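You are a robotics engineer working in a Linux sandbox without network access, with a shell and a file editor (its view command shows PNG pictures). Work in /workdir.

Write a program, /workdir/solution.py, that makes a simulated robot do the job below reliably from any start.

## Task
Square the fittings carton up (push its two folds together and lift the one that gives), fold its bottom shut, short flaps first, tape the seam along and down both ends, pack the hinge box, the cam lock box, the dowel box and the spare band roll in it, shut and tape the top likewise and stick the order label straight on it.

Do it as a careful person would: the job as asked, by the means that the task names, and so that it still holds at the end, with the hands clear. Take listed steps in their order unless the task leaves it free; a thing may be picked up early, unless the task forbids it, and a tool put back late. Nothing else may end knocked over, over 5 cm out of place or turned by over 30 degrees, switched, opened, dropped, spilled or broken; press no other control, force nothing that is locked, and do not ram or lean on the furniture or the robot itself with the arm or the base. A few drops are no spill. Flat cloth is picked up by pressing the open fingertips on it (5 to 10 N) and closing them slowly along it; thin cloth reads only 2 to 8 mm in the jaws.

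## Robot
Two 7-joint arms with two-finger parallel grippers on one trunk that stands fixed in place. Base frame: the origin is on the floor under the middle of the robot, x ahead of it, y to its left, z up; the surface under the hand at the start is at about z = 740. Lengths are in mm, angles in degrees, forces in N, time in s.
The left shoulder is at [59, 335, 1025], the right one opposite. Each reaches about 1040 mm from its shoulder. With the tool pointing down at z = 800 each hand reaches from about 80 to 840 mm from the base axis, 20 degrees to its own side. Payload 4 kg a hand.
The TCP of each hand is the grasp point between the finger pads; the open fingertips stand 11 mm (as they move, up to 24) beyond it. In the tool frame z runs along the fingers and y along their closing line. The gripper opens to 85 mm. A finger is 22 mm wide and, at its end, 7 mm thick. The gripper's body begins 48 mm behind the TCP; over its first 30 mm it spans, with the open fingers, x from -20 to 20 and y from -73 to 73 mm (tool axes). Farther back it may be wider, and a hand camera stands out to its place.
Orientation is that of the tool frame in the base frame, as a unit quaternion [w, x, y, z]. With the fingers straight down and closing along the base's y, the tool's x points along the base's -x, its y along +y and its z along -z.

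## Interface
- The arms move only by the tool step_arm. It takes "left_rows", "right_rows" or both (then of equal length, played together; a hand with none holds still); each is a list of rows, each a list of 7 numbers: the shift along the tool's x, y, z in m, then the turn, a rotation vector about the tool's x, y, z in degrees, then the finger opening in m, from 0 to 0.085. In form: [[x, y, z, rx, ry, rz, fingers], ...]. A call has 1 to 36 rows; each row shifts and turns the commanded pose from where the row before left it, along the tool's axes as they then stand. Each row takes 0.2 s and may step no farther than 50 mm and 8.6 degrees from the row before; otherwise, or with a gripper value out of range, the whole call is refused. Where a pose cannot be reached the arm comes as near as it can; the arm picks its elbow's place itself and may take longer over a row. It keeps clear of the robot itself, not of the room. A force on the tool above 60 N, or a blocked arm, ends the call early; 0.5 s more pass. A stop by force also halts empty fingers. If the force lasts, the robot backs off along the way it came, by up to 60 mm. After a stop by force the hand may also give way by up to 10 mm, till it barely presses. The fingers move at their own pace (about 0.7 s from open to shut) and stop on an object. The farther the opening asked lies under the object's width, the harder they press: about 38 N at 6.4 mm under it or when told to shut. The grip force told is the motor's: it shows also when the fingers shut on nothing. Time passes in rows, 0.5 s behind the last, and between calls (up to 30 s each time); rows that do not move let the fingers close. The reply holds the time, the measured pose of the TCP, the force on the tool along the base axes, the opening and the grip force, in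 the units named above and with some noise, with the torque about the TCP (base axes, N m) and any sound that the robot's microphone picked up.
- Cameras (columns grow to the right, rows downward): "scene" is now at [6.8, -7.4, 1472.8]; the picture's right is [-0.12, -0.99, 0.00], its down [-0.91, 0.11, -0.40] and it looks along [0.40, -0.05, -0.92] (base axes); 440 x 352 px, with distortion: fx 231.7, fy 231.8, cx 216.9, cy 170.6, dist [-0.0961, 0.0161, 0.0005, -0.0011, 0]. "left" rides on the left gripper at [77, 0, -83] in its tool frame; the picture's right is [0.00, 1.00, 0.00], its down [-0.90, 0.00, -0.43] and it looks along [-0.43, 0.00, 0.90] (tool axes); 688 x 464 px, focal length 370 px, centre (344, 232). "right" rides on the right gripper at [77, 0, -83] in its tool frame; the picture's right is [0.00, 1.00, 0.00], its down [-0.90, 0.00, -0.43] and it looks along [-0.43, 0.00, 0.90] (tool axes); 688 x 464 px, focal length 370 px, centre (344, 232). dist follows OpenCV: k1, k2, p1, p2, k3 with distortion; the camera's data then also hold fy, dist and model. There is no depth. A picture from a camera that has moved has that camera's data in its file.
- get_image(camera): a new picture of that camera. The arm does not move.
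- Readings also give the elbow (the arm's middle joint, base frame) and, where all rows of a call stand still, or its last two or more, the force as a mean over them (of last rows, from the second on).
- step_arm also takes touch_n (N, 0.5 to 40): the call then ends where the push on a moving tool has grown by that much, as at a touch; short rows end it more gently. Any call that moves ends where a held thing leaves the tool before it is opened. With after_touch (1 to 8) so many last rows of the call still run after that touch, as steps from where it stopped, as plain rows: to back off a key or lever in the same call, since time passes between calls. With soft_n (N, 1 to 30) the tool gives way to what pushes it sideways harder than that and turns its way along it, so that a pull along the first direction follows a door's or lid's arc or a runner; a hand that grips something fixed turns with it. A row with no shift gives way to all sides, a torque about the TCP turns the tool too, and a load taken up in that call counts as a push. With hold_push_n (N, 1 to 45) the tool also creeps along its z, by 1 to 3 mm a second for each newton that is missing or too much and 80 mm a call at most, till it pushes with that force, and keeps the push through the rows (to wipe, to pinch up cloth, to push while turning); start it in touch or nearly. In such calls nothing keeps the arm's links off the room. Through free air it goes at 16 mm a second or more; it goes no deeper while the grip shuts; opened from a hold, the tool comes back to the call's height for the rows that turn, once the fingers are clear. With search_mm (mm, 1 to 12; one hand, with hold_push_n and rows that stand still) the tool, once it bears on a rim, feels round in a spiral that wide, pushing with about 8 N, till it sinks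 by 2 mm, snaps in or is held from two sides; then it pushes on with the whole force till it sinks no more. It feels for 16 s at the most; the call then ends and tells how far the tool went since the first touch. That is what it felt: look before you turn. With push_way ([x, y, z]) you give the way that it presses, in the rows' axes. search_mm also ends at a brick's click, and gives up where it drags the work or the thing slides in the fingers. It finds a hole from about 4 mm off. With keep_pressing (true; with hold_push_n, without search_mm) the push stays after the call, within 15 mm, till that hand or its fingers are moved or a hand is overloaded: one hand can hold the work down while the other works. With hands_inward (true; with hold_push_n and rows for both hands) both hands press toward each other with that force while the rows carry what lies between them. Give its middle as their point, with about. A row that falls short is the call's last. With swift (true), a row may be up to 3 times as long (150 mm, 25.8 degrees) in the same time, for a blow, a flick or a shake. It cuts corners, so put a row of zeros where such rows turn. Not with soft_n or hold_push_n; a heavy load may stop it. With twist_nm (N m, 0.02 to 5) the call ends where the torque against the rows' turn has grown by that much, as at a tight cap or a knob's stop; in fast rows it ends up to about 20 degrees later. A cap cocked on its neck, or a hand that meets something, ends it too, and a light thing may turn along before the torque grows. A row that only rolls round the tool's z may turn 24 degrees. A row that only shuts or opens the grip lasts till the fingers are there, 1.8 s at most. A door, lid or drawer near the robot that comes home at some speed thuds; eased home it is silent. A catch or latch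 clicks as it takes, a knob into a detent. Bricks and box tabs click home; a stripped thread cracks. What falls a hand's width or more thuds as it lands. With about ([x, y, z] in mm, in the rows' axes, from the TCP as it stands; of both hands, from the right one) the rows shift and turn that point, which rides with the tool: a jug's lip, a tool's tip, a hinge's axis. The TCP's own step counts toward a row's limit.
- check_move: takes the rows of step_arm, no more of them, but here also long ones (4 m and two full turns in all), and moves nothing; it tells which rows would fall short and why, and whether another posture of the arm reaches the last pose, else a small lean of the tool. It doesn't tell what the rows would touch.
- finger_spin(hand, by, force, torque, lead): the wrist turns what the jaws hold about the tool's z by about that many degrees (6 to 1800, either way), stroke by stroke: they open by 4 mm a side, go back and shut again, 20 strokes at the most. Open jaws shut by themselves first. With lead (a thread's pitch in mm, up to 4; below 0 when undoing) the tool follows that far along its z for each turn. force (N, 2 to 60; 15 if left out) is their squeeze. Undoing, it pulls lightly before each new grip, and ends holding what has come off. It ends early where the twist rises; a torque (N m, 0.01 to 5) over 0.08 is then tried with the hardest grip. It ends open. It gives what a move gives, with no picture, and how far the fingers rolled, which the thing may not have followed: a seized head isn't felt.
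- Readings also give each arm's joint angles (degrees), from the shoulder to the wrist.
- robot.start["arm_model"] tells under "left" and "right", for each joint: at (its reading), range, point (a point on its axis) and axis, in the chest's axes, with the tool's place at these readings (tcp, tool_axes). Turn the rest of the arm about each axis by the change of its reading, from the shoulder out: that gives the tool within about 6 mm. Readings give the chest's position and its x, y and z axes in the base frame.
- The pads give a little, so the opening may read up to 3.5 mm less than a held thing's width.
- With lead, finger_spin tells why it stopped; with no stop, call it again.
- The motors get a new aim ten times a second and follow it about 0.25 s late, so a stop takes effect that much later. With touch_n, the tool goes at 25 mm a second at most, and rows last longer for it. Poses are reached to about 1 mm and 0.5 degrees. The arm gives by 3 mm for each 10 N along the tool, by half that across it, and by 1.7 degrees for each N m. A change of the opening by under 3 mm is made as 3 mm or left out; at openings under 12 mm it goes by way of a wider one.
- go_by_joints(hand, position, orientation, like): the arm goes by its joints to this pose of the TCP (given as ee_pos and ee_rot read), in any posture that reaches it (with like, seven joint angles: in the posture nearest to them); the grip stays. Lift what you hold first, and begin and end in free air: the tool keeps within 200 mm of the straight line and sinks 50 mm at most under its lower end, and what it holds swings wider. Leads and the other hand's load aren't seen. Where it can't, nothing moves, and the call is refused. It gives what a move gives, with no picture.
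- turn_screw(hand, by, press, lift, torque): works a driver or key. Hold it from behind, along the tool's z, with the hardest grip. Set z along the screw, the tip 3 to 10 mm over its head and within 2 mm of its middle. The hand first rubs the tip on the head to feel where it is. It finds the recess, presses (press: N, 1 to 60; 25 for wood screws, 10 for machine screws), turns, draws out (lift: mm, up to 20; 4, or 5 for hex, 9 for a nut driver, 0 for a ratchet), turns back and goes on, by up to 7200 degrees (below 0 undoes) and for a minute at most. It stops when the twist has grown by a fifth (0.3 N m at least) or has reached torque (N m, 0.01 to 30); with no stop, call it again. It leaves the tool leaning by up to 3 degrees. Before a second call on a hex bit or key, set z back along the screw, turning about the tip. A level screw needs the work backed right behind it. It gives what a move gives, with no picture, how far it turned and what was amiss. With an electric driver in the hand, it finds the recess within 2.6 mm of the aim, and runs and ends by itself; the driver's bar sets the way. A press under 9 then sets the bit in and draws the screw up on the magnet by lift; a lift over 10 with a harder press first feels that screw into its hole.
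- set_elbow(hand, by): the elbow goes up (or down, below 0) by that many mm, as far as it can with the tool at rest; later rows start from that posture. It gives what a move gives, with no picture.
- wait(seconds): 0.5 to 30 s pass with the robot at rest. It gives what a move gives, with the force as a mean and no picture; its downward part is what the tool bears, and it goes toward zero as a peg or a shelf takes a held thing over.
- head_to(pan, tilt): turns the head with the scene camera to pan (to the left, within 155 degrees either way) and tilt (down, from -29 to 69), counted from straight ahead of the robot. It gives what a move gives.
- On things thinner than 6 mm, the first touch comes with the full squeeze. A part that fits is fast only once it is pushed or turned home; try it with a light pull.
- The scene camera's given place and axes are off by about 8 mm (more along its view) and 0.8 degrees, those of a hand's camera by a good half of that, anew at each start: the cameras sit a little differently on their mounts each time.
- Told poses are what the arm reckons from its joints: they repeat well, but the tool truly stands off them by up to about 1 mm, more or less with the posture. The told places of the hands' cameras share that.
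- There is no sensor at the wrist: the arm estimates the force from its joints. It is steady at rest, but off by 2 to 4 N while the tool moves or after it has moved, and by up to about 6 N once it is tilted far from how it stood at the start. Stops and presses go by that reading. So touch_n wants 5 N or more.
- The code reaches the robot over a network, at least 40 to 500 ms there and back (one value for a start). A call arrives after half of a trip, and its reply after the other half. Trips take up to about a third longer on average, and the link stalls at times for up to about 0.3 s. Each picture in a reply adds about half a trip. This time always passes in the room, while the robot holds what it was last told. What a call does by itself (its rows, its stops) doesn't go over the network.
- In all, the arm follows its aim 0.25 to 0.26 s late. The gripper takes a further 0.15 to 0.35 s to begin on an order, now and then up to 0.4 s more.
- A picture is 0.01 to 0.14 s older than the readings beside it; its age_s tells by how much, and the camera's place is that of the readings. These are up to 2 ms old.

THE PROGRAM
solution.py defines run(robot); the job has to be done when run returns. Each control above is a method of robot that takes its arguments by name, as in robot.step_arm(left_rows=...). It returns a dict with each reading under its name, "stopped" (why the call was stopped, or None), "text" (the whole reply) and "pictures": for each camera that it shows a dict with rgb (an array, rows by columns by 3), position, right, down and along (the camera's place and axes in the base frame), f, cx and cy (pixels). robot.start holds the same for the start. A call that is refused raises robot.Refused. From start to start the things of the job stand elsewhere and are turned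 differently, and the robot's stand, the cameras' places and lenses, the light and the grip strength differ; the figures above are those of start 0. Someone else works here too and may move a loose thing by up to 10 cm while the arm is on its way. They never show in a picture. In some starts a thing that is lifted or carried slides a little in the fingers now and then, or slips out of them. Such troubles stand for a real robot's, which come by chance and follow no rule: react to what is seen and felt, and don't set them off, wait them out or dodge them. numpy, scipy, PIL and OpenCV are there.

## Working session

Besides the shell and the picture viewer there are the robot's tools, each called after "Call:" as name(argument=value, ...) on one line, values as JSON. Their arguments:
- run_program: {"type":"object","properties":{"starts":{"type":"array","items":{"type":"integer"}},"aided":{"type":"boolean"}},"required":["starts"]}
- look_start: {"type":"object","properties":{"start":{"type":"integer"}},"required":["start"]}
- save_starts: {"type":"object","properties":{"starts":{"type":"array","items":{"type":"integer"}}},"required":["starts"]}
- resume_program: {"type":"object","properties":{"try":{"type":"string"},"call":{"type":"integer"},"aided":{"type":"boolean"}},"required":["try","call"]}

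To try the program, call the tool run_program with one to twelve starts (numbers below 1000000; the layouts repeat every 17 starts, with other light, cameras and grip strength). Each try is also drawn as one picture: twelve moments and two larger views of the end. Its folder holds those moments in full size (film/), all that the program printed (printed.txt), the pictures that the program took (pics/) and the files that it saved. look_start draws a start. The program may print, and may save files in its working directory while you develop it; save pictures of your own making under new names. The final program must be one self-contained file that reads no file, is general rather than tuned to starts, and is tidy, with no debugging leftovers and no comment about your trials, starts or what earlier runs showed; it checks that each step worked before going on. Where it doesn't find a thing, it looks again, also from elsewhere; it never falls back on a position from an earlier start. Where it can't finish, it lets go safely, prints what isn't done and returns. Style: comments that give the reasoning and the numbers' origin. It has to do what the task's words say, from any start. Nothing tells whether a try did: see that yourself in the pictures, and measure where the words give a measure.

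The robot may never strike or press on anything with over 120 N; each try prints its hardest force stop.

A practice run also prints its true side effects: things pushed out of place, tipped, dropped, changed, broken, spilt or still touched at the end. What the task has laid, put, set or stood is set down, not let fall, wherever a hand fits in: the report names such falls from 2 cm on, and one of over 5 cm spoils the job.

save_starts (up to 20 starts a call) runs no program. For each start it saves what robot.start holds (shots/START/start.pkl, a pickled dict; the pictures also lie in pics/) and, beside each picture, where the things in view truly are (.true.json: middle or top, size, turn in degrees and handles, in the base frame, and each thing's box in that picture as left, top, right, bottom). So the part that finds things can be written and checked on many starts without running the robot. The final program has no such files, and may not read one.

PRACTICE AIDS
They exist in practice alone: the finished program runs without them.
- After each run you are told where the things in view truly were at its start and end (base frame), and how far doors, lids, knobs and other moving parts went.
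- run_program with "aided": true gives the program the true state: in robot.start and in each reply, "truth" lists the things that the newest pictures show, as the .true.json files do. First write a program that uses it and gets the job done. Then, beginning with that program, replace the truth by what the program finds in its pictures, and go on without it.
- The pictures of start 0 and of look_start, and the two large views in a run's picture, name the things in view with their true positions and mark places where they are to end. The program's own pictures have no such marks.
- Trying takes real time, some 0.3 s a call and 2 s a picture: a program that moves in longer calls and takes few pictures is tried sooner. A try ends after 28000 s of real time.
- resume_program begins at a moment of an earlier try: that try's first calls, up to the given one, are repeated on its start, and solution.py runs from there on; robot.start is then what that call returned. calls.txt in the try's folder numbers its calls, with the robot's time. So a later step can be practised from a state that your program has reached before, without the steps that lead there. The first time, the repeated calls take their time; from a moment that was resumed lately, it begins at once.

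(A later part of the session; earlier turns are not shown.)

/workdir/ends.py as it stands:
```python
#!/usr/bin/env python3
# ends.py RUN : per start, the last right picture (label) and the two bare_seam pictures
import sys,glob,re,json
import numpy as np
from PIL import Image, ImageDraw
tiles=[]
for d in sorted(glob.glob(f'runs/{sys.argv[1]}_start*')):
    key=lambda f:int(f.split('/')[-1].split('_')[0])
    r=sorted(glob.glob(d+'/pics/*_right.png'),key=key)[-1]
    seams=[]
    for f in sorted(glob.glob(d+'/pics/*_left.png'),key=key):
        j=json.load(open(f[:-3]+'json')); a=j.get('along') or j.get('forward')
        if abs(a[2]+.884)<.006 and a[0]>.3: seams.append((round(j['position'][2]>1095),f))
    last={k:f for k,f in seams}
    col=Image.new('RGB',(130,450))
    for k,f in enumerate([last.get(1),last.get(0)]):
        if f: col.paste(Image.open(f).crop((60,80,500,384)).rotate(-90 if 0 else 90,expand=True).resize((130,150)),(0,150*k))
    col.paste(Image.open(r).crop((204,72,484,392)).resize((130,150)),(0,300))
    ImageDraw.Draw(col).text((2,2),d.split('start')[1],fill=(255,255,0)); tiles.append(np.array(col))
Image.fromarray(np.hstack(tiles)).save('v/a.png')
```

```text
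truly, at the start (base frame, mm): fittings carton middle [622.0, 161.0, 742.0], turned -85.0 degrees; hinge box middle [733.0, 573.0, 757.0], turned -28.0 degrees; fittings carton inside top [580.0, 158.0, 818.0], turned -85.0 degrees; cam lock box middle [801.0, 186.0, 755.0], turned 51.0 degrees; dowel box middle [619.0, 356.0, 756.0], turned -68.0 degrees; spare band roll middle [515.0, 408.0, 751.0], turned 169.0 degrees; order label middle [542.0, -347.0, 815.0], turned -100.0 degrees; fittings carton back bottom flap middle [549.0, 5.0, 751.0], turned to 0.0 degrees (shut 90.0, open 0.0); fittings carton back wall middle [635.0, 12.0, 751.0], turned to 178.0 degrees (shut 90.0, open 0.0); red tape gun middle [610.0, -174.0, 769.0], turned 5.0 degrees; fittings carton front bottom flap middle [536.0, 154.0, 742.0], turned to 0.0 degrees (shut 90.0, open 0.0); fittings carton left bottom flap middle [537.0, 189.0, 748.0], turned to 0.0 degrees (shut 90.0, open 0.0); fittings carton back top flap middle [721.0, 19.0, 751.0], turned to 0.0 degrees (shut 90.0, open 0.0); fittings carton left wall middle [619.0, 196.0, 748.0], turned to 2.0 degrees (shut 90.0, open 0.0); fittings carton front top flap middle [708.0, 169.0, 742.0], turned to 0.0 degrees (shut 90.0, open 0.0); fittings carton left top flap middle [702.0, 203.0, 748.0], turned to 0.0 degrees (shut 90.0, open 0.0)
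truly, at the end (base frame, mm): fittings carton middle [635.0, 189.0, 790.0], turned -25.0 degrees; order label middle [621.0, 159.0, 840.0], turned -114.0 degrees; order label dispenser middle [592.0, -355.0, 777.0], turned -100.0 degrees; fittings carton left top flap middle [535.0, 151.0, 834.0], turned to 90.0 degrees (shut 90.0, open 0.0); fittings carton front top flap middle [618.0, 154.0, 838.0], turned to 90.3 degrees (shut 90.0, open 0.0); fittings carton left wall middle [500.0, 167.0, 790.0], turned to 90.3 degrees (shut 90.0, open 0.0); red tape gun middle [612.0, -174.0, 769.0], turned 5.0 degrees; fittings carton back top flap middle [585.0, 85.0, 838.0], turned to 90.2 degrees (shut 90.0, open 0.0); fittings carton back wall middle [569.0, 50.0, 790.0], turned to 89.7 degrees (shut 90.0, open 0.0)
truly, parts that move: fittings carton back bottom flap turns from 90 (shut) to 0 (open) degrees: 0 at the start, 0 to 90.3 on the way, 90 at the end; fittings carton back wall turns from 90 (shut) to 0 (open) degrees: 178 at the start, 45 to 178 on the way, 89.7 at the end; fittings carton front bottom flap turns from 90 (shut) to 0 (open) degrees: 0 at the start, 0 to 90.6 on the way, 90 at the end; fittings carton left bottom flap turns from 90 (shut) to 0 (open) degrees: 0 at the start, 0 to 126.3 on the way, 89.7 at the end; fittings carton back top flap turns from 90 (shut) to 0 (open) degrees: 0 at the start, -0.8 to 90.6 on the way, 90.2 at the end; fittings carton left wall turns from 90 (shut) to 0 (open) degrees: 2 at the start, 2 to 135 on the way, 90.3 at the end; fittings carton front top flap turns from 90 (shut) to 0 (open) degrees: 0 at the start, -1.1 to 90.3 on the way, 90.3 at the end; fittings carton left top flap turns from 90 (shut) to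 0 (open) degrees: 0 at the start, 0 to 127.2 on the way, 90 at the end
The carton is packed, taped and labelled.

start 211: the program ran to its end; ended at 1581 s after 633 calls; force stops 0; side effects: none; picture: runs/065_start211/film.png
truly, at the start (base frame, mm): fittings carton middle [572.0, 152.0, 742.0], turned -93.0 degrees; hinge box middle [675.0, 403.0, 757.0], turned -143.0 degrees; fittings carton inside top [530.0, 155.0, 818.0], turned -93.0 degrees; cam lock box middle [534.0, 429.0, 755.0], turned 67.0 degrees; dowel box middle [538.0, 319.0, 756.0], turned 161.0 degrees; spare band roll middle [861.0, 282.0, 751.0], turned 56.0 degrees; order label middle [546.0, -393.0, 815.0], turned -82.0 degrees; fittings carton back bottom flap middle [478.0, 7.0, 751.0], turned to 0.0 degrees (shut 90.0, open 0.0); fittings carton left bottom flap middle [492.0, 192.0, 748.0], turned to 0.0 degrees (shut 90.0, open 0.0); fittings carton left wall middle [574.0, 187.0, 748.0], turned to 2.0 degrees (shut 90.0, open 0.0); fittings carton back wall middle [564.0, 3.0, 751.0], turned to 178.0 degrees (shut 90.0, open 0.0); fittings carton front bottom flap middle [486.0, 157.0, 742.0], turned to 0.0 degrees (shut 90.0, open 0.0); fittings carton left top flap middle [656.0, 183.0, 748.0], turned to 0.0 degrees (shut 90.0, open 0.0); fittings carton front top flap middle [658.0, 148.0, 742.0], turned to 0.0 degrees (shut 90.0, open 0.0); fittings carton back top flap middle [650.0, -2.0, 751.0], turned to 0.0 degrees (shut 90.0, open 0.0); red tape gun middle [618.0, -245.0, 769.0], turned 0.0 degrees
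truly, at the end (base frame, mm): fittings carton middle [573.0, 48.0, 864.0], turned -25.0 degrees; hinge box middle [675.0, 403.0, 757.0], turned -143.0 degrees; fittings carton inside top [605.0, 117.0, 906.0], turned -25.0 degrees; cam lock box middle [534.0, 429.0, 755.0], turned 67.0 degrees; dowel box middle [506.0, 544.0, 756.0], turned 180.0 degrees; spare band roll middle [861.0, 282.0, 751.0], turned 56.0 degrees; order label middle [546.0, -393.0, 815.0], turned -82.0 degrees; fittings carton left bottom flap middle [538.0, 148.0, 908.0], turned to 90.0 degrees (shut 90.0, open 0.0); fittings carton left wall middle [503.0, 164.0, 864.0], turned to 89.9 degrees (shut 90.0, open 0.0); fittings carton back bottom flap middle [621.0, 153.0, 912.0], turned to 90.3 degrees (shut 90.0, open 0.0); fittings carton back wall middle [637.0, 187.0, 864.0], turned to 90.1 degrees (shut 90.0, open 0.0); red tape gun middle [462.0, -241.0, 781.0], turned -4.0 degrees; order label dispenser middle [596.0, -386.0, 777.0], turned -82.0 degrees; fittings carton front bottom flap middle [589.0, 82.0, 912.0], turned to 90.3 degrees (shut 90.0, open 0.0); fittings carton left top flap middle [503.0, 164.0, 782.0], turned to -0.0 degrees (shut 90.0, open 0.0); fittings carton right bottom flap middle [672.0, 87.0, 908.0], turned to 90.0 degrees (shut 90.0, open 0.0)
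truly, parts that move: fittings carton back bottom flap turns from 90 (shut) to 0 (open) degrees: 0 at the start, 0 to 90.3 on the way, 90.3 at the end; fittings carton left bottom flap turns from 90 (shut) to 0 (open) degrees: 0 at the start, 0 to 127.2 on the way, 90 at the end; fittings carton left wall turns from 90 (shut) to 0 (open) degrees: 2 at the start, 2 to 135 on the way, 89.9 at the end; fittings carton back wall turns from 90 (shut) to 0 (open) degrees: 178 at the start, 45 to 178 on the way, 90.1 at the end; fittings carton front bottom flap turns from 90 (shut) to 0 (open) degrees: 0 at the start, 0 to 90.6 on the way, 90.3 at the end; fittings carton left top flap turns from 90 (shut) to 0 (open) degrees: 0 at the start, 0 to 0 on the way, -0 at the end; fittings carton front top flap turns from 90 (shut) to 0 (open) degrees: 0 at the start, -1 to 4 on the way, 1.1 at the end; fittings carton back top flap turns from 90 (shut) to 0 (open) degrees: 0 at the start, -0.7 to 0.6 on the way, 0.2 at the end
Trying to tape the bottom: the tape gun slipped out of the fingers.
Trying to turn it over: the tape gun is not in sight.
Trying to turn it over: the tape gun is not in sight.
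Trying to turn it over: the tape gun is not in sight.
Trying to turn it over: the tape gun is not in sight.
Trying to turn it over: the tape gun is not in sight.
Trying to turn it over: the tape gun is not in sight.
Not done: turn it over; stand it upright; pack it and fold the short top flaps; fold the long top flaps; tape the top; stick the label on.

start 212: the program ran to its end; ended at 2346 s after 896 calls; force stops 0; side effects: none; picture: runs/065_start212/film.png
truly, at the start (base frame, mm): fittings carton middle [502.0, 29.0, 742.0], turned -82.0 degrees; hinge box middle [740.0, 222.0, 757.0], turned 64.0 degrees; fittings carton inside top [460.0, 23.0, 818.0], turned -82.0 degrees; cam lock box middle [708.0, 51.0, 755.0], turned 13.0 degrees; dowel box middle [589.0, 316.0, 756.0], turned -89.0 degrees; spare band roll middle [452.0, 199.0, 751.0], turned 42.0 degrees; order label middle [568.0, -467.0, 815.0], turned -111.0 degrees; fittings carton back wall middle [522.0, -120.0, 751.0], turned to 178.0 degrees (shut 90.0, open 0.0); fittings carton back bottom flap middle [437.0, -132.0, 751.0], turned to 0.0 degrees (shut 90.0, open 0.0); fittings carton back top flap middle [608.0, -108.0, 751.0], turned to 0.0 degrees (shut 90.0, open 0.0); red tape gun middle [590.0, -280.0, 769.0], turned 2.0 degrees; fittings carton left wall middle [497.0, 63.0, 748.0], turned to 2.0 degrees (shut 90.0, open 0.0); fittings carton left top flap middle [579.0, 74.0, 748.0], turned to 0.0 degrees (shut 90.0, open 0.0); fittings carton left bottom flap middle [416.0, 52.0, 748.0], turned to 0.0 degrees (shut 90.0, open 0.0); fittings carton front top flap middle [588.0, 40.0, 742.0], turned to 0.0 degrees (shut 90.0, open 0.0); fittings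 carton front bottom flap middle [417.0, 17.0, 742.0], turned to 0.0 degrees (shut 90.0, open 0.0)
truly, at the end (base frame, mm): fittings carton middle [621.0, 254.0, 790.0], turned -15.0 degrees; order label middle [614.0, 221.0, 840.0], turned -105.0 degrees; fittings carton left top flap middle [531.0, 198.0, 834.0], turned to 90.0 degrees (shut 90.0, open 0.0); fittings carton front top flap middle [612.0, 217.0, 838.0], turned to 90.3 degrees (shut 90.0, open 0.0); fittings carton left wall middle [494.0, 208.0, 790.0], turned to 89.9 degrees (shut 90.0, open 0.0); fittings carton back top flap middle [592.0, 142.0, 838.0], turned to 90.2 degrees (shut 90.0, open 0.0); order label dispenser middle [615.0, -486.0, 777.0], turned -111.0 degrees; red tape gun middle [593.0, -279.0, 769.0], turned 1.0 degrees; fittings carton back wall middle [583.0, 105.0, 790.0], turned to 90.1 degrees (shut 90.0, open 0.0)
truly, parts that move: fittings carton back wall turns from 90 (shut) to 0 (open) degrees: 178 at the start, 45 to 178 on the way, 90.1 at the end; fittings carton back bottom flap turns from 90 (shut) to 0 (open) degrees: 0 at the start, 0 to 90.3 on the way, 90 at the end; fittings carton back top flap turns from 90 (shut) to 0 (open) degrees: 0 at the start, -0.2 to 90.6 on the way, 90.2 at the end; fittings carton left wall turns from 90 (shut) to 0 (open) degrees: 2 at the start, 2 to 135 on the way, 89.9 at the end; fittings carton left top flap turns from 90 (shut) to 0 (open) degrees: 0 at the start, 0 to 124.7 on the way, 90 at the end; fittings carton left bottom flap turns from 90 (shut) to 0 (open) degrees: 0 at the start, 0 to 121.9 on the way, 89.7 at the end; fittings carton front top flap turns from 90 (shut) to 0 (open) degrees: 0 at the start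, -1 to 90.3 on the way, 90.3 at the end; fittings carton front bottom flap turns from 90 (shut) to 0 (open) degrees: 0 at the start, 0 to 90.6 on the way, 90 at the end
Trying to tape the bottom: the tape gun slipped out of the fingers.
Trying to tape the bottom: the tape gun slipped out of the fingers.
Trying to tape the bottom: the tape gun slipped out of the fingers.
Trying to tape the bottom: the tape gun slipped out of the fingers.
Trying to pack it and fold the short top flaps: the spare band roll slipped out of the fingers.
The carton is packed, taped and labelled.

start 213: the program ran to its end; ended at 1291 s after 487 calls; force stops 0; side effects: none; picture: runs/065_start213/film.png
truly, at the start (base frame, mm): fittings carton middle [685.0, 230.0, 742.0], turned -94.0 degrees; hinge box middle [732.0, 509.0, 757.0], turned 8.0 degrees; fittings carton inside top [643.0, 233.0, 818.0], turned -94.0 degrees; cam lock box middle [624.0, 459.0, 755.0], turned -88.0 degrees; dowel box middle [540.0, 439.0, 756.0], turned -41.0 degrees; spare band roll middle [541.0, 608.0, 751.0], turned -155.0 degrees; order label middle [733.0, -338.0, 815.0], turned -76.0 degrees; fittings carton left bottom flap middle [605.0, 271.0, 748.0], turned to 0.0 degrees (shut 90.0, open 0.0); fittings carton front bottom flap middle [599.0, 236.0, 742.0], turned to 0.0 degrees (shut 90.0, open 0.0); fittings carton left wall middle [687.0, 265.0, 748.0], turned to 2.0 degrees (shut 90.0, open 0.0); fittings carton back bottom flap middle [589.0, 86.0, 751.0], turned to 0.0 degrees (shut 90.0, open 0.0); fittings carton right bottom flap middle [591.0, 51.0, 744.0], turned to -0.0 degrees (shut 90.0, open 0.0); fittings carton left top flap middle [769.0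, 260.0, 748.0], turned to 0.0 degrees (shut 90.0, open 0.0); fittings carton front top flap middle [771.0, 225.0, 742.0], turned to 0.0 degrees (shut 90.0, open 0.0); fittings carton back wall middle [675.0, 81.0, 751.0], turned to 178.0 degrees (shut 90.0, open 0.0)
truly, at the end (base frame, mm): fittings carton middle [638.0, 234.0, 790.0], turned -15.0 degrees; order label middle [631.0, 201.0, 840.0], turned -105.0 degrees; fittings carton left top flap middle [548.0, 179.0, 834.0], turned to 90.0 degrees (shut 90.0, open 0.0); fittings carton front top flap middle [628.0, 197.0, 838.0], turned to 90.3 degrees (shut 90.0, open 0.0); fittings carton left wall middle [511.0, 188.0, 790.0], turned to 89.3 degrees (shut 90.0, open 0.0); fittings carton back top flap middle [610.0, 122.0, 838.0], turned to 90.2 degrees (shut 90.0, open 0.0); red tape gun middle [665.0, -149.0, 769.0], turned -8.0 degrees; order label dispenser middle [782.0, -326.0, 777.0], turned -76.0 degrees; fittings carton back wall middle [600.0, 85.0, 790.0], turned to 90.7 degrees (shut 90.0, open 0.0)
truly, parts that move: fittings carton left bottom flap turns from 90 (shut) to 0 (open) degrees: 0 at the start, 0 to 128.9 on the way, 89.7 at the end; fittings carton front bottom flap turns from 90 (shut) to 0 (open) degrees: 0 at the start, 0 to 90.6 on the way, 90 at the end; fittings carton left wall turns from 90 (shut) to 0 (open) degrees: 2 at the start, 2 to 135 on the way, 89.3 at the end; fittings carton back bottom flap turns from 90 (shut) to 0 (open) degrees: 0 at the start, 0 to 90.3 on the way, 90 at the end; fittings carton right bottom flap turns from 90 (shut) to 0 (open) degrees: -0 at the start, -0 to 126.4 on the way, 89.7 at the end; fittings carton left top flap turns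 from 90 (shut) to 0 (open) degrees: 0 at the start, 0 to 126 on the way, 90 at the end; fittings carton front top flap turns from 90 (shut) to 0 (open) degrees: 0 at the start, -1 to 90.3 on the way, 90.3 at the end; fittings carton back wall turns from 90 (shut) to 0 (open) degrees: 178 at the start, 45 to 178 on the way, 90.7 at the end
The carton is packed, taped and labelled.

start 214: the program ran to its end; ended at 1422 s after 537 calls; force stops 0; side effects: none; picture: runs/065_start214/film.png
truly, at the start (base frame, mm): fittings carton middle [565.0, 115.0, 742.0], turned -90.0 degrees; hinge box middle [520.0, 476.0, 757.0], turned -166.0 degrees; fittings carton inside top [523.0, 115.0, 818.0], turned -90.0 degrees; cam lock box middle [757.0, 216.0, 755.0], turned 80.0 degrees; dowel box middle [703.0, 437.0, 756.0], turned 179.0 degrees; spare band roll middle [425.0, 279.0, 751.0], turned -145.0 degrees; order label middle [602.0, -400.0, 815.0], turned -90.0 degrees; fittings carton back bottom flap middle [479.0, -35.0, 751.0], turned to 0.0 degrees (shut 90.0, open 0.0); fittings carton front bottom flap middle [479.0, 115.0, 742.0], turned to 0.0 degrees (shut 90.0, open 0.0); fittings carton back wall middle [565.0, -35.0, 751.0], turned to 178.0 degrees (shut 90.0, open 0.0); fittings carton left bottom flap middle [483.0, 150.0, 748.0], turned to 0.0 degrees (shut 90.0, open 0.0); fittings carton left wall middle [565.0, 150.0, 748.0], turned to 2.0 degrees (shut 90.0, open 0.0); fittings carton back top flap middle [651.0, -35.0, 751.0], turned to 0.0 degrees (shut 90.0, open 0.0); fittings carton front top flap middle [651.0, 115.0, 742.0], turned to 0.0 degrees (shut 90.0, open 0.0); red tape gun middle [588.0, -245.0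, 769.0], turned 0.0 degrees; fittings carton left top flap middle [647.0, 150.0, 748.0], turned to 0.0 degrees (shut 90.0, open 0.0)
truly, at the end (base frame, mm): fittings carton middle [611.0, 232.0, 790.0], turned -20.0 degrees; order label middle [601.0, 200.0, 840.0], turned -111.0 degrees; fittings carton left top flap middle [516.0, 185.0, 834.0], turned to 90.0 degrees (shut 90.0, open 0.0); fittings carton front top flap middle [598.0, 196.0, 838.0], turned to 90.3 degrees (shut 90.0, open 0.0); fittings carton left wall middle [480.0, 197.0, 790.0], turned to 89.2 degrees (shut 90.0, open 0.0); order label dispenser middle [652.0, -400.0, 777.0], turned -90.0 degrees; fittings carton back top flap middle [573.0, 122.0, 838.0], turned to 90.2 degrees (shut 90.0, open 0.0); red tape gun middle [589.0, -244.0, 769.0], turned 0.0 degrees; fittings carton back wall middle [560.0, 87.0, 790.0], turned to 90.8 degrees (shut 90.0, open 0.0)
truly, parts that move: fittings carton back bottom flap turns from 90 (shut) to 0 (open) degrees: 0 at the start, 0 to 90.3 on the way, 90 at the end; fittings carton front bottom flap turns from 90 (shut) to 0 (open) degrees: 0 at the start, 0 to 90.6 on the way, 90 at the end; fittings carton back wall turns from 90 (shut) to 0 (open) degrees: 178 at the start, 45 to 178 on the way, 90.8 at the end; fittings carton left bottom flap turns from 90 (shut) to 0 (open) degrees: 0 at the start, 0 to 127.2 on the way, 89.7 at the end; fittings carton left wall turns from 90 (shut) to 0 (open) degrees: 2 at the start, 2 to 135 on the way, 89.2 at the end; fittings carton back top flap turns from 90 (shut) to 0 (open) degrees: 0 at the start, -0.6 to 90.6 on the way, 90.2 at the end; fittings carton front top flap turns from 90 (shut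) to 0 (open) degrees: 0 at the start, -1.1 to 90.3 on the way, 90.3 at the end; fittings carton left top flap turns from 90 (shut) to 0 (open) degrees: 0 at the start, 0 to 126.3 on the way, 90 at the end
Trying to tape the top: the tape gun slipped out of the fingers.
The carton is packed, taped and labelled.

start 215: the program ran to its end; ended at 1434 s after 569 calls; force stops 0; side effects: none; picture: runs/065_start215/film.png
truly, at the start (base frame, mm): fittings carton middle [631.0, 148.0, 742.0], turned -89.0 degrees; hinge box middle [779.0, 408.0, 757.0], turned 142.0 degrees; fittings carton inside top [589.0, 148.0, 818.0], turned -89.0 degrees; cam lock box middle [645.0, 463.0, 755.0], turned -108.0 degrees; dowel box middle [577.0, 328.0, 756.0], turned 143.0 degrees; spare band roll middle [497.0, 513.0, 751.0], turned 25.0 degrees; order label middle [698.0, -332.0, 815.0], turned -94.0 degrees; fittings carton back bottom flap middle [547.0, -3.0, 751.0], turned to 0.0 degrees (shut 90.0, open 0.0); fittings carton back wall middle [633.0, -2.0, 751.0], turned to 178.0 degrees (shut 90.0, open 0.0); fittings carton front bottom flap middle [544.0, 147.0, 742.0], turned to 0.0 degrees (shut 90.0, open 0.0); fittings carton left bottom flap middle [548.0, 182.0, 748.0], turned to 0.0 degrees (shut 90.0, open 0.0); red tape gun middle [647.0, -178.0, 769.0], turned -4.0 degrees; fittings carton back top flap middle [720.0, 0.0, 751.0], turned to 0.0 degrees (shut 90.0, open 0.0); fittings carton left wall middle [630.0, 183.0, 748.0], turned to 2.0 degrees (shut 90.0, open 0.0); fittings carton left top flap middle [712.0, 185.0, 748.0], turned to 0.0 degrees (shut 90.0, open 0.0); fittings carton front top flap middle [717.0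, 150.0, 742.0], turned to 0.0 degrees (shut 90.0, open 0.0)
truly, at the end (base frame, mm): fittings carton middle [642.0, 213.0, 790.0], turned -20.0 degrees; order label middle [634.0, 181.0, 840.0], turned -109.0 degrees; fittings carton left top flap middle [548.0, 166.0, 834.0], turned to 90.0 degrees (shut 90.0, open 0.0); fittings carton front top flap middle [630.0, 177.0, 838.0], turned to 90.3 degrees (shut 90.0, open 0.0); fittings carton left wall middle [512.0, 178.0, 790.0], turned to 89.3 degrees (shut 90.0, open 0.0); fittings carton back top flap middle [605.0, 104.0, 838.0], turned to 90.2 degrees (shut 90.0, open 0.0); red tape gun middle [649.0, -177.0, 769.0], turned -3.0 degrees; order label dispenser middle [748.0, -336.0, 777.0], turned -94.0 degrees; fittings carton back wall middle [592.0, 68.0, 790.0], turned to 90.7 degrees (shut 90.0, open 0.0)
truly, parts that move: fittings carton back bottom flap turns from 90 (shut) to 0 (open) degrees: 0 at the start, 0 to 90.3 on the way, 90 at the end; fittings carton back wall turns from 90 (shut) to 0 (open) degrees: 178 at the start, 45 to 178 on the way, 90.7 at the end; fittings carton front bottom flap turns from 90 (shut) to 0 (open) degrees: 0 at the start, 0 to 90.6 on the way, 90 at the end; fittings carton left bottom flap turns from 90 (shut) to 0 (open) degrees: 0 at the start, 0 to 122 on the way, 89.7 at the end; fittings carton back top flap turns from 90 (shut) to 0 (open) degrees: 0 at the start, -0.7 to 90.6 on the way, 90.2 at the end; fittings carton left wall turns from 90 (shut) to 0 (open) degrees: 2 at the start, 2 to 135 on the way, 89.3 at the end; fittings carton left top flap turns from 90 (shut) to 0 (open) degrees: 0 at the start, 0 to 125.3 on the way, 90 at the end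; fittings carton front top flap turns from 90 (shut) to 0 (open) degrees: 0 at the start, -1.3 to 90.3 on the way, 90.3 at the end
Trying to tape the top: the tape gun slipped out of the fingers.
The carton is packed, taped and labelled.
```

```bash
cd /workdir && ./ends.py 065 && ls runs/065_start207 runs/065_start207/pics | head -150 | tr '\n' ' '
```

```text
runs/065_start207: calls.txt film film.png pics printed.txt solution.py  runs/065_start207/pics: 000_left.json 000_left.png 000_right.json 000_right.png 000_scene.json 000_scene.png 011_scene.json 011_scene.png 015_left.json 015_left.png 016_right.json 016_right.png 020_left.json 020_left.png 021_right.json 021_right.png 024_left.json 024_left.png 025_right.json 025_right.png 026_scene.json 026_scene.png 030_left.json 030_left.png 031_right.json 031_right.png 032_scene.json 032_scene.png 034_right.json 034_right.png 038_left.json 038_left.png 040_left.json 040_left.png 044_left.json 044_left.png 047_left.json 047_left.png 065_left.json 065_left.png 067_left.json 067_left.png 082_left.json 082_left.png 083_right.json 083_right.png 084_scene.json 084_scene.png 086_left.json 086_left.png 087_right.json 087_right.png 088_scene.json 088_scene.png 096_left.json 096_left.png 097_right.json 097_right.png 098_scene.json 098_scene.png 100_left.json 100_left.png 101_right.json 101_right.png 102_scene.json 102_scene.png 121_left.json 121_left.png 122_right.json 122_right.png 123_scene.json 123_scene.png 126_scene.json 126_scene.png 134_left.json 134_left.png 135_right.json 135_right.png 136_scene.json 136_scene.png 139_scene.json 139_scene.png 148_left.json 148_left.png 149_right.json 149_right.png 150_scene.json 150_scene.png 160_left.json 160_left.png 161_right.json 161_right.png 162_scene.json 162_scene.png 165_scene.json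 165_scene.png 175_left.json 175_left.png 176_right.json 176_right.png 177_scene.json 177_scene.png 180_scene.json 180_scene.png 192_left.json 192_left.png 193_right.json 193_right.png 194_scene.json 194_scene.png 208_left.json 208_left.png 209_right.json 209_right.png 210_scene.json 210_scene.png 215_right.json 215_right.png 217_right.json 217_right.png 220_right.json 220_right.png 226_right.json 226_right.png 228_right.json 228_right.png 259_right.json 259_right.png 265_right.json 265_right.png 272_left.json 272_left.png 273_scene.json 273_scene.png 274_left.json 274_left.png 280_left.json 280_left.png 281_right.json 281_right.png 282_scene.json 
```

View /workdir/runs/065_start207/film.png

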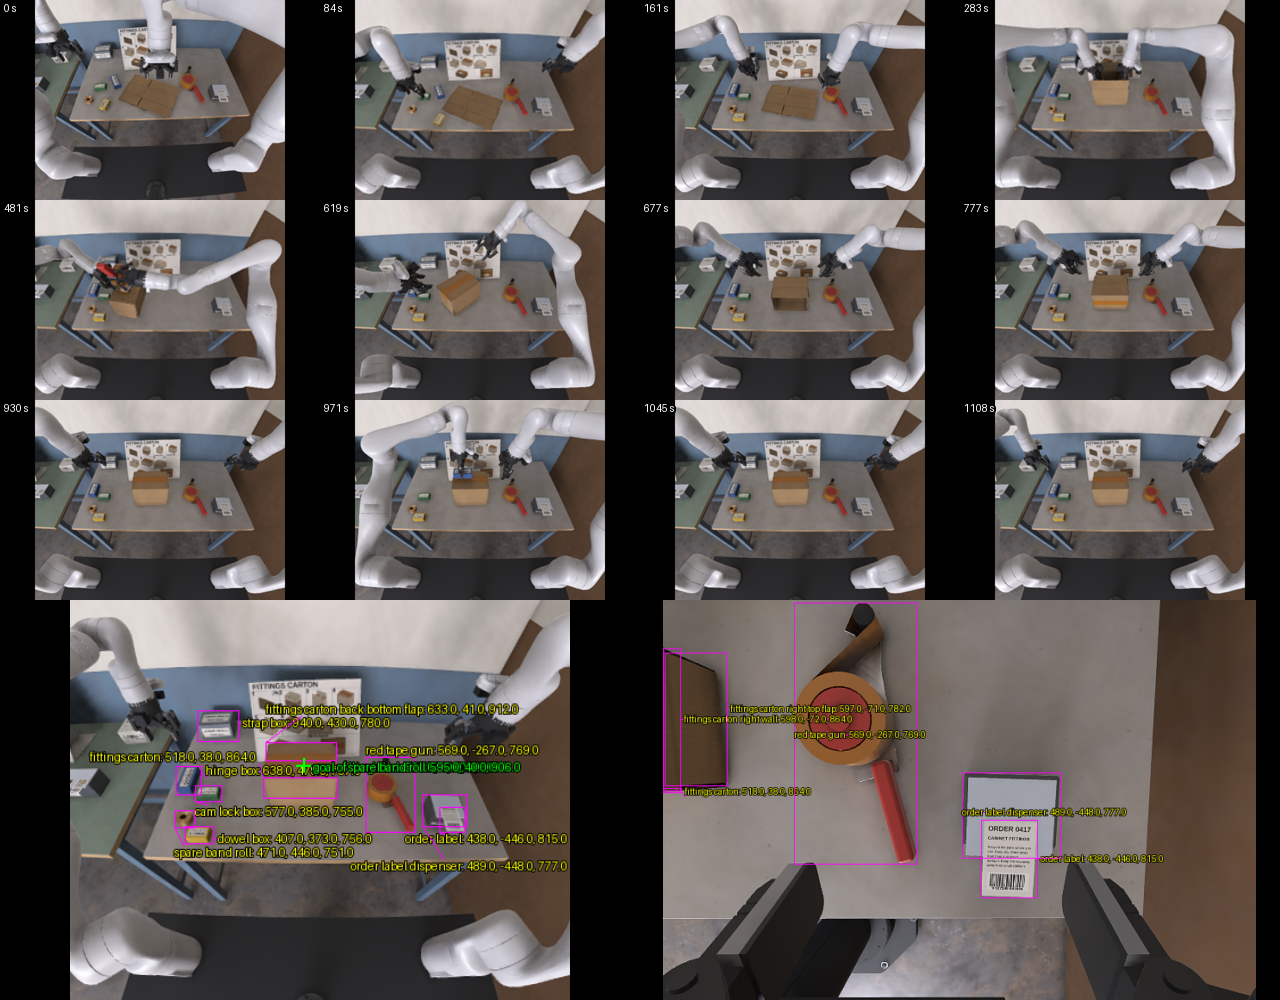

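```bash
cd /workdir && cat src/job.py
```

```text
# ---------------------------------------------------------------- where to work

TURNING = 160   # the carton needs this radius to swing or flip: 146 to its farthest corner


def clearance(discs, points):
    """The least gap between discs on the table (x, y, radius) and points."""
    return (cdist(points[:, :2], discs[:, :2]) - discs[:, 2]).min()


def discs(places, radius):
    return np.array([(*place.middle[:2], radius) for place in places])


def work_spots(body, eyes):
    """Where to stand the carton: across for flips and packing, and more or less lengthwise for taping,
    whose way uses up most of the right arm's reach."""
    right, left = body.arm[RIGHT], body.arm[LEFT]
    fixed, goods = eyes.points(GUN, LABEL), [eyes.points(name) for name in GOODS]

    def space(x, y, front, back):
        """Goods can be moved, so they only count a little."""
        disc = vec(x, y, TURNING)[None]
        gap = min(x - eyes.front - front, eyes.to_leaflet(vec(x, y)) - back, clearance(disc, fixed))
        narrow = max(0, y + TURNING + 200 - eyes.left)      # the strip that is left for them
        return 3 * min(gap, 15) - 6 * sum(clearance(disc, points) < 0 for points in goods) - abs(y - 40) / 10 - narrow / 2

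    def taping(x, y, yaw):
        boxes = [Place(x, y, z, yaw) for z in (ON_FLAPS, ON_BOTTOM)]
        p, R = gun_pose(boxes[0], -117, -9, LEAN)
        off_left_arm = norm((p - 115 * R[:, 0] - left.shoulder)[:2]) - 90       # the end of the gun's handle
        return min(min(right.room(gun_pose(b, 150, DOWN, 0), gun_pose(b, 118, 15, 0), gun_pose(b, -117, -9, LEAN),
                                  gun_pose(b, -145, DOWN, 30)), left.room(beside_pose(b)), off_left_arm) for b in boxes)

    def strain(x, y, yaw):
        ways = [[gun_pose(Place(x, y, z, yaw), *point) for point in TAPE_WAY] for z in (ON_FLAPS, ON_BOTTOM)]
        return max(min((right.strain(q, way) for q in right.postures(way[0])), default=100) for way in ways)

    def turning(x, y):
        low = Place(x, y, ON_BOTTOM, -90)
        return min(Carry(body, low.but(z=ON_SIDE), low, True, True).margin,
                   left.room(pack_pose(low, 55, 0, 0, 200), pack_pose(low, 55, -25, -17, 68)) + 20)

    grid = [(x, y) for x in eyes.front + np.arange(100, 300, 12) for y in range(-80, 221, 20)]
    # The gun's roll stands out 205 behind the middle at the height of the leaflet's foot.
    spaces = sorted(((space(x, y, 125, 205), x, y) for x, y in grid), reverse=True)
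    expect(spaces[0][0] > -120, 'there is no room to work')
    spots = sorted(((room + min(taping(x, y, yaw), 60) - abs(yaw + 10) / 2, x, y, yaw)
                    for room, x, y in spaces[:110] for yaw in range(-25, 6, 5)), reverse=True)
    _, x, y, yaw = max(spots[:30:2], key=lambda spot: spot[0] - strain(*spot[1:]))
    spaces = sorted(((space(*spot, 95, TURNING) - norm(vec(x, y) - spot) / 10, *spot) for spot in grid), reverse=True)
    across = max(spaces[:70:2], key=lambda s: s[0] + turning(*s[1:]))[1:]
    return Place(*across, ON_FLAPS, -90), Place(x, y, ON_FLAPS, yaw)


def swept(start, goal):
    """Points on the flat carton's outline as it is first shifted and then turned from start to goal."""
    corners = sheet((-FOLD, FOLD), (-124.5, 124.5), (0, 0))
    outline = np.linspace(corners, corners[[1, 3, 0, 2]], 13)[:12].reshape(-1, 3)
    between = goal.but(yaw=start.yaw)
    places = [start.toward(between, f) for f in np.linspace(0, 1, 5)] + [between.toward(goal, f) for f in np.linspace(0, 1, 6)]
    return np.array([place.put(outline) for place in places])


def squaring_zone(flat, goal, across):
    """Where no goods may be while the flat carton is dragged to goal, squared up and flipped."""
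    zone = [discs([Place(*goal.at(-FOLD - 20, ALONG), 0)], 42), discs([squared(goal), across], TURNING),
            discs([Place(*place.at(-165, -40), 0) for place in (squared(goal), across)], 60)]     # the left hand in flips
    if goal is not flat:
        points = swept(flat, goal)[1:].reshape(-1, 3)
        zone.append(np.c_[points[:, :2], np.full(len(points), 8)])
    return np.vstack(zone)


def squaring_place(body, eyes, across):
    """Where to square the carton up: as it lies, or dragged to where fingers fit at its folds and it is in good reach."""
    flat = eyes.place[CARTON]
    fixed, goods = eyes.points(GUN, LABEL), [eyes.points(name)[::3] for name in GOODS]
    fixed_discs = np.c_[fixed[::2, :2], np.zeros(len(fixed[::2]))]

    def gaps(outline):
        return min(clearance(fixed_discs, outline), eyes.to_leaflet(outline).min())

    def merit(goal):
        left, right = fold_poses(goal)
        lying = squared(goal)
        needs = [hand_gap(right, fixed) - 6, clearance(discs([lying], TURNING), fixed),
                 eyes.to_leaflet(lying.middle) - TURNING, min(goal.at(u, -48)[0] for u in (-FOLD, FOLD)) - eyes.front - 20,
                 body.arm[LEFT].room(shifted(left, 65 * Z)) - 5, body.arm[RIGHT].room(shifted(right, 65 * Z)) - 5]
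        return (5 * sum(min(need, 0) for need in needs) - norm((lying.middle - across.middle)[:2]) / 4
                - max(0, abs(goal.yaw + 90) - 12) * 4 - (goal is not flat) * (20 + norm(goal.middle - flat.middle) / 10))

    def on_the_way(goal):
        outlines, zone = swept(flat, goal), squaring_zone(flat, goal, across)
        scrape = min(0, gaps(outlines.reshape(-1, 3)) - min(gaps(outlines[0]) - 1, 8))
        return 10 * scrape - 15 * sum(clearance(zone, points) < 0 for points in goods)

    goals = [Place(*flat.middle + (dx, dy, 0), yaw) for dx in range(-150, 76, 15) for dy in range(-120, 136, 15)
             for yaw in {np.clip(flat.yaw, -100, -80), -90}]
    return max([flat] + sorted(goals, key=merit)[-120:], key=lambda goal: merit(goal) + on_the_way(goal))


# ---------------------------------------------------------------- the job

MISHAPS = (Trouble, LookupError, ValueError, ArithmeticError, cv2.error)    # the others: from a scene that makes no sense
# Folded short flaps and tape hardly change the outline, and neither suffers from being done twice.
REPEATABLE = (2, 4, 7, 9)


class Job:
    """The form that the carton is in tells which step comes next."""

    def __init__(self, robot):
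        self.body = Body(robot)
        self.eyes = Eyes(self.body)
        self.stage, self.surveyed, self.labelled = 0, False, False
        self.across = self.spot = self.gun_home = self.label_way = None
        self.tape_good, self.checked, self.retaped = False, [], []
        self.maybe_inside, self.lost, self.flaws = [], [], []
        self.steps = [
            ('square the carton up', self.square), ('stand it bottom up', self.flip),
            ('fold the short bottom flaps', self.short_flaps), ('fold the long bottom flaps', self.long_flaps),
            ('tape the bottom', self.tape), ('turn it over', self.turn_over), ('stand it upright', self.flip),
            ('pack it and fold the short top flaps', self.pack), ('fold the long top flaps', self.long_flaps),
            ('tape the top', self.tape), ('stick the label on', self.label)]

    def enter(self, stage, place=None):
        """Notes the form that a step has left the carton in; the next look checks it."""
        eyes, self.stage = self.eyes, stage
        eyes.note(CARTON, place or eyes.place[CARTON], FORMS[stage])
        eyes.stances[CARTON] = [FORMS[stage]]
        eyes.seen.discard(CARTON)

    def loose_goods(self):
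        return [name for name in GOODS if name in self.eyes.place]

    def work_zone(self):
        return discs([self.across, self.spot], TURNING)

    def clear(self, zone):
        """Sets aside the goods that lie in the zone, or that could not be picked up past the open carton."""
        body, eyes = self.body, self.eyes
        carton = np.vstack([dots(s) for s in FORMS[7].at(self.across.but(z=ON_BOTTOM))])
        in_the_way = [name for name in self.loose_goods() if clearance(zone, eyes.points(name)) < 0
                      or self.stage <= 7 and pick_poses(body, eyes, name, carton)[0] < 8]
        for name in sorted(in_the_way, key=lambda n: -pick_poses(body, eyes, n, eyes.others(n))[0]):
            park(body, eyes, RIGHT)
            take_good(body, eyes, name)
            set_aside(body, eyes, np.vstack([zone, discs([self.across], TURNING + 35)]))

    def square(self):
        body, eyes = self.body, self.eyes
        if not self.surveyed:
            survey(body, eyes)
            missing = find(body, eyes, GUN, LABEL, *GOODS)
            expect(not missing, 'not in sight: ' + ', '.join(missing))
            expect(look_over(body, eyes, GUN) > LIKELY, f'the {GUN} is not as expected')
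            self.surveyed = True
        self.gun_home = eyes.place[GUN]
        self.across, self.spot = work_spots(body, eyes)
        flat = eyes.place[CARTON]
        goal = squaring_place(body, eyes, self.across)
        self.clear(np.vstack([squaring_zone(flat, goal, self.across), self.work_zone()]))
        if goal is not flat:
            drag(body, eyes, goal)
        square_up(body, eyes)
        self.enter(1, squared(eyes.place[CARTON]))

    def flip(self):
        body, eyes, start = self.body, self.eyes, self.eyes.place[CARTON]
        # If it has tumbled so that its taped end is the near one, the flip stands it bottom up again.
        stage = 5 if self.stage == 6 and abs(wrap(start.yaw + 90)) > 90 else self.stage + 1
        end = self.across.but(z=FORMS[stage].height)
        if Carry(body, start, end, True, True).margin < 15:
            swing(body, eyes, self.across)
        carry(body, eyes, end, flip=True)
        self.enter(stage, end)

    def short_flaps(self):
        swing(self.body, self.eyes, self.across)
        fold_short_flaps(self.body, self.eyes)
        self.enter(self.stage + 1)

    def long_flaps(self):
        swing(self.body, self.eyes, self.spot)
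        fold_long_flaps(self.body, self.eyes)
        self.enter(self.stage + 1)

    def tape(self, again=False):
        body, eyes = self.body, self.eyes
        swing(body, eyes, self.spot)
        box = hold_shut(body, eyes)
        take_gun(body, eyes)
        self.tape_good = False
        self.tape_good = tape_seam(body, eyes, box) or again        # over tape, the sounds tell nothing
        if not again:
            self.enter(self.stage + 1)
        if self.tape_good:      # the sounds tell that it is shut better than a picture does
            eyes.seen.add(CARTON)
        self.put_gun_down()
        self.fetch_gun()

    def check_tape(self):
        """Tapes the seam again, twice at most, if it did not sound right or shows bare card."""
        while self.stage not in self.checked:
            good = self.tape_good and seam_covered(self.body, self.eyes)
            if good or self.retaped.count(self.stage) == 2:
                self.checked.append(self.stage)
                self.flaws += ['the tape does not cover the whole seam'] * (not good)
            else:
                self.retaped.append(self.stage)
                self.tape(again=True)

    def turn_over(self):
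        self.check_tape()
        swing(self.body, self.eyes, self.across)
        self.flip()

    def make_way(self, gap):
        """Slides the carton off a thing that has landed beside it; gap tells the fingers' room from given obstacles."""
        body, eyes, box = self.body, self.eyes, self.eyes.place[CARTON]
        walls, others = eyes.points(CARTON)[1:], eyes.others(CARTON)[::3]

        def merit(shift):
            return min(gap(walls + shift), 10) + min(cdist((walls + shift)[::4], others).min(), 20) - norm(shift) / 30

        shifts = [far * heading(way) for far in (50, 90, 130) for way in range(0, 360, 30)]
        shifts = [s for s in shifts if eyes.room(box.middle + s) > 85
                  and Carry(body, box, Place(*box.middle + s, box.yaw), abs(wrap(box.yaw, 180)) > 47, False).margin > 0]
        expect(shifts, 'there is no room to move the carton')
        swing(body, eyes, Place(*box.middle + max(shifts, key=merit), box.yaw))

    def make_room(self, name):
        """A good that slipped may have landed too near another or the carton for the fingers."""
        body, eyes = self.body, self.eyes

        def gap(obstacles):
            return pick_poses(body, eyes, name, obstacles)[0]

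        if gap(eyes.others(name)) > 0:
            return
        neighbour = max([CARTON, *self.loose_goods()], key=lambda other: gap(eyes.others(name, other)) - 99 * (other == name))
        if neighbour == CARTON:
            self.make_way(gap)
            neighbour = name
        take_good(body, eyes, neighbour)
        set_aside(body, eyes, discs([self.across], TURNING + 35))
        swing(body, eyes, self.across)

    def put_gun_down(self):
        """Back in its place if the right hand holds it the right way up; else plate down on a free spot, to be taken anew."""
        body, eyes = self.body, self.eyes
        hand = LEFT if body.carrying.get(LEFT) == GUN else RIGHT
        if body.grasp.quarter == 2:
            hand = hand_gun_over(body, eyes, hand)
        home = hand == RIGHT and body.grasp.quarter == 0 and body.arm[hand].room(body.grasp.laying(self.gun_home, 110)) > -10
        if lay_gun(body, eyes, hand, self.gun_home if home else free_gun_spot(body, eyes, hand)) and home:
            eyes.note(GUN, self.gun_home, GUN_MODEL)
            if eyes.look(GUN, hand) or look_over(body, eyes, GUN):
                return
            del eyes.place[GUN]
        park(body, eyes, hand)

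    def fetch_gun(self):
        """Brings a gun that has fallen back to its place. Where it can't be gripped, it is dragged first."""
        body, eyes = self.body, self.eyes
        for _ in range(6):
            if GUN in eyes.place and eyes.model[GUN] is GUN_MODEL:
                return
            find_fallen_gun(body, eyes)
            if pick_gun_up(body, eyes):
                self.put_gun_down()
            else:
                drag_gun(body, eyes)
        raise Trouble('the tape gun is not back in its place')

    def locate(self, *names):
        """Finds these things anew. A good that shows inside the open carton is packed; so is one that slipped over it
        and does not show outside. Returns those that are not found."""
        eyes = self.eyes
        missing = find(self.body, eyes, *names)
        for name in set(names) & set(GOODS):
            inside = (name in self.maybe_inside if name in missing
                      else self.stage == 7 and self.over_carton(eyes.place[name].middle, 0))
            self.lost = [other for other in self.lost if other != name] + [name] * (name in missing and not inside)
            if inside or name in missing:
                eyes.place.pop(name, None)
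        return missing

    def over_carton(self, point, margin):
        box = self.eyes.place[CARTON]
        return abs((point - box.middle) @ box.u) < HALF_LENGTH + margin and abs((point - box.middle) @ box.w) < HALF_WIDTH + margin

    def pack_loose_goods(self):
        body, eyes = self.body, self.eyes
        for name in self.loose_goods():
            self.make_room(name)
            body.fly(right=watch_pose(body, eyes.place[CARTON]))
            take_good(body, eyes, name)
            try:
                put_good(body, eyes)
            except Slipped:
                if self.over_carton(body.pose(LEFT)[0], 60):
                    self.maybe_inside.append(name)
                raise

    def pack(self):
        swing(self.body, self.eyes, self.across)
        self.pack_loose_goods()
        if self.lost:       # they may have been hidden by the others
            self.locate(*self.lost)
            self.pack_loose_goods()
        self.short_flaps()

    def label(self):
        body, eyes = self.body, self.eyes
        if LEFT not in body.carrying and (self.label_way is None or not find_label(body, eyes)):
            self.check_tape()
            swing(body, eyes, label_spot(body, eyes.place[CARTON].facing(0), -70))
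            self.label_way = take_label(body, eyes)
        if LEFT in body.carrying:
            stick_label(body, eyes, self.label_way)
            park(body, eyes, LEFT)
        label = find_label(body, eyes)
        expect(label, 'the label is not on the carton')
        press_label(body, label)
        self.labelled = True
        self.flaws += ['the label is not straight'] * bool(abs(wrap(label.yaw - eyes.place[CARTON].yaw, 180)) > 8)

    def let_go(self):
        """Backs both hands off whatever they touch, lays down the gun or a good, and parks."""
        body, eyes = self.body, self.eyes
        body.aim = {h: (*body.pose(h), body.aim[h][2] if h in body.carrying else body.opening(h)) for h in HANDS}
        for h in sorted(HANDS, key=lambda h: -body.aim[h][0][2]):
            if h not in body.carrying and body.opening(h) < 30 and body.now[h + '_grip_force'] > 8:
                body.grip(h, body.opening(h) + 12)
            p, R, _ = body.aim[h]
            back = p - 35 * R[:, 2] * (h not in body.carrying)
            up = max(0, 1060 + 120 * (body.carrying.get(h) == GUN) - p[2])
            with suppress(FellShort):
                body.move(mm=20, **{h: [(back, R), body.arm[h].within_reach((back + up * Z, R))]})
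        park(body, eyes, LEFT)
        if GUN in body.carrying.values():
            self.put_gun_down()
        park(body, eyes, RIGHT)
        if body.carrying.get(LEFT) in GOODS:
            set_aside(body, eyes, self.work_zone())

    def take_stock(self):
        """Finds out how things stand: the last step may have failed, or done its work all the same."""
        eyes, stage = self.eyes, self.stage
        if not self.surveyed:
            return
        # Each step begins with a look, so it either has not begun or started from the right form.
        begun = CARTON in eyes.seen
        packing = stage == 7 and self.loose_goods()
        eyes.stances[CARTON] = FORMS[stage:stage + 2 - bool(packing)] if begun else FORMS[stage - 1:stage + 1]
        gun = [GUN] * (GUN in eyes.place and eyes.model[GUN] is GUN_MODEL)
        missing = self.locate(CARTON, *gun, *self.loose_goods(), *[LABEL] * (self.label_way is None))
        expect(CARTON not in missing, 'the carton is in none of the forms that it should have')
        if not (begun and stage in REPEATABLE):
            self.stage, eyes.stances[CARTON] = FORMS.index(eyes.model[CARTON]), [eyes.model[CARTON]]
        if GUN in missing:
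            del eyes.place[GUN]
        self.fetch_gun()

    def run(self):
        failures = dict.fromkeys(range(len(FORMS)), 0)
        sound = True
        while not self.labelled:
            stage = self.stage
            try:
                if not sound:
                    self.let_go()
                    self.take_stock()
                    sound, stage = True, self.stage
                self.steps[stage][1]()
            except MISHAPS as trouble:
                print(f'Trying to {self.steps[stage][0]}: {trouble}.')
                sound = False
                failures[stage] += 1
                if failures[stage] > 5:
                    break
        try:
            self.let_go()
        except MISHAPS as trouble:
            print(f'Clearing the hands: {trouble}.')
        undone = [] if self.labelled else [name for name, _ in self.steps[self.stage:]]
        undone += self.flaws + [f'the {name} was dropped and not found again' for name in self.lost]
        print('Not done: ' + '; '.join(undone) + '.' if undone else 'The carton is packed, taped and labelled.')


def run(robot):
    Job(robot).run()
```

```bash
cd /workdir && ls runs/065_start207/pics | grep scene.png | tr '\n' ' '; echo; sed -n '290,385p' runs/065_start207/calls.txt | cut -c1-150
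```

```text
000_scene.png 011_scene.png 026_scene.png 032_scene.png 084_scene.png 088_scene.png 098_scene.png 102_scene.png 123_scene.png 126_scene.png 136_scene.png 139_scene.png 150_scene.png 162_scene.png 165_scene.png 177_scene.png 180_scene.png 194_scene.png 210_scene.png 273_scene.png 282_scene.png 285_scene.png 298_scene.png 301_scene.png 311_scene.png 314_scene.png 325_scene.png 328_scene.png 347_scene.png 363_scene.png 367_scene.png 371_scene.png 374_scene.png 392_scene.png 411_scene.png 415_scene.png 427_scene.png 444_scene.png 448_scene.png 452_scene.png 456_scene.png 469_scene.png 486_scene.png 490_scene.png 507_scene.png 511_scene.png 523_scene.png 
290 676.8 s go_by_joints
291 676.8 s get_image
292 676.9 s get_image
293 677.0 s get_image
294 685.1 s step_arm
295 686.2 s step_arm
296 686.3 s get_image
297 688.2 s step_arm
298 689.5 s step_arm
299 694.2 s step_arm
300 699.1 s step_arm
301 700.7 s step_arm
302 703.4 s step_arm
303 706.0 s step_arm
304 710.3 s step_arm
305 710.4 s get_image
306 712.4 s step_arm
307 712.5 s get_image
308 715.5 s step_arm
309 717.5 s step_arm
310 718.5 s wait
311 721.3 s step_arm
312 725.4 s step_arm
313 725.5 s get_image
314 725.6 s get_image
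315 728.7 s step_arm
316 730.4 s step_arm
317 732.3 s go_by_joints
318 736.5 s step_arm
319 740.6 s step_arm
320 743.2 s go_by_joints
321 746.4 s step_arm
322 747.9 s step_arm
323 751.5 s step_arm
324 753.0 s step_arm
325 755.6 s step_arm
326 757.5 s step_arm
327 760.1 s step_arm
328 760.2 s get_image
329 760.3 s get_image
330 760.4 s get_image
331 770.7 s step_arm
332 770.8 s get_image
333 770.9 s get_image
334 770.9 s get_image
335 776.7 s step_arm
336 776.8 s get_image
337 776.9 s get_image
338 777.0 s get_image
339 788.8 s step_arm
340 790.0 s step_arm
341 790.0 s get_image
342 791.9 s step_arm
343 793.3 s step_arm
344 801.0 s step_arm
345 802.2 s step_arm
346 803.4 s step_arm
347 806.1 s step_arm
348 808.8 s step_arm
349 813.0 s step_arm
350 813.0 s get_image
351 815.1 s step_arm
352 815.2 s get_image
353 818.2 s step_arm
354 820.2 s step_arm
355 821.2 s wait
356 824.0 s step_arm
357 828.1 s step_arm
358 828.2 s get_image
359 828.3 s get_image
360 829.4 s step_arm
361 831.6 s step_arm
362 832.8 s step_arm
363 834.3 s step_arm
364 836.3 s step_arm
365 840.4 s step_arm
366 842.2 s go_by_joints
367 844.4 s go_by_joints
368 848.5 s step_arm
369 851.7 s step_arm
370 853.2 s step_arm
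371 856.8 s step_arm
372 858.3 s step_arm
373 860.1 s step_arm
374 862.0 s step_arm
375 864.6 s step_arm
376 864.6 s get_image
377 864.8 s get_image
378 864.9 s get_image
379 871.2 s step_arm
380 871.2 s get_image
381 871.3 s get_image
382 871.4 s get_image
383 877.2 s step_arm
384 881.4 s step_arm
385 881.5 s get_image
```

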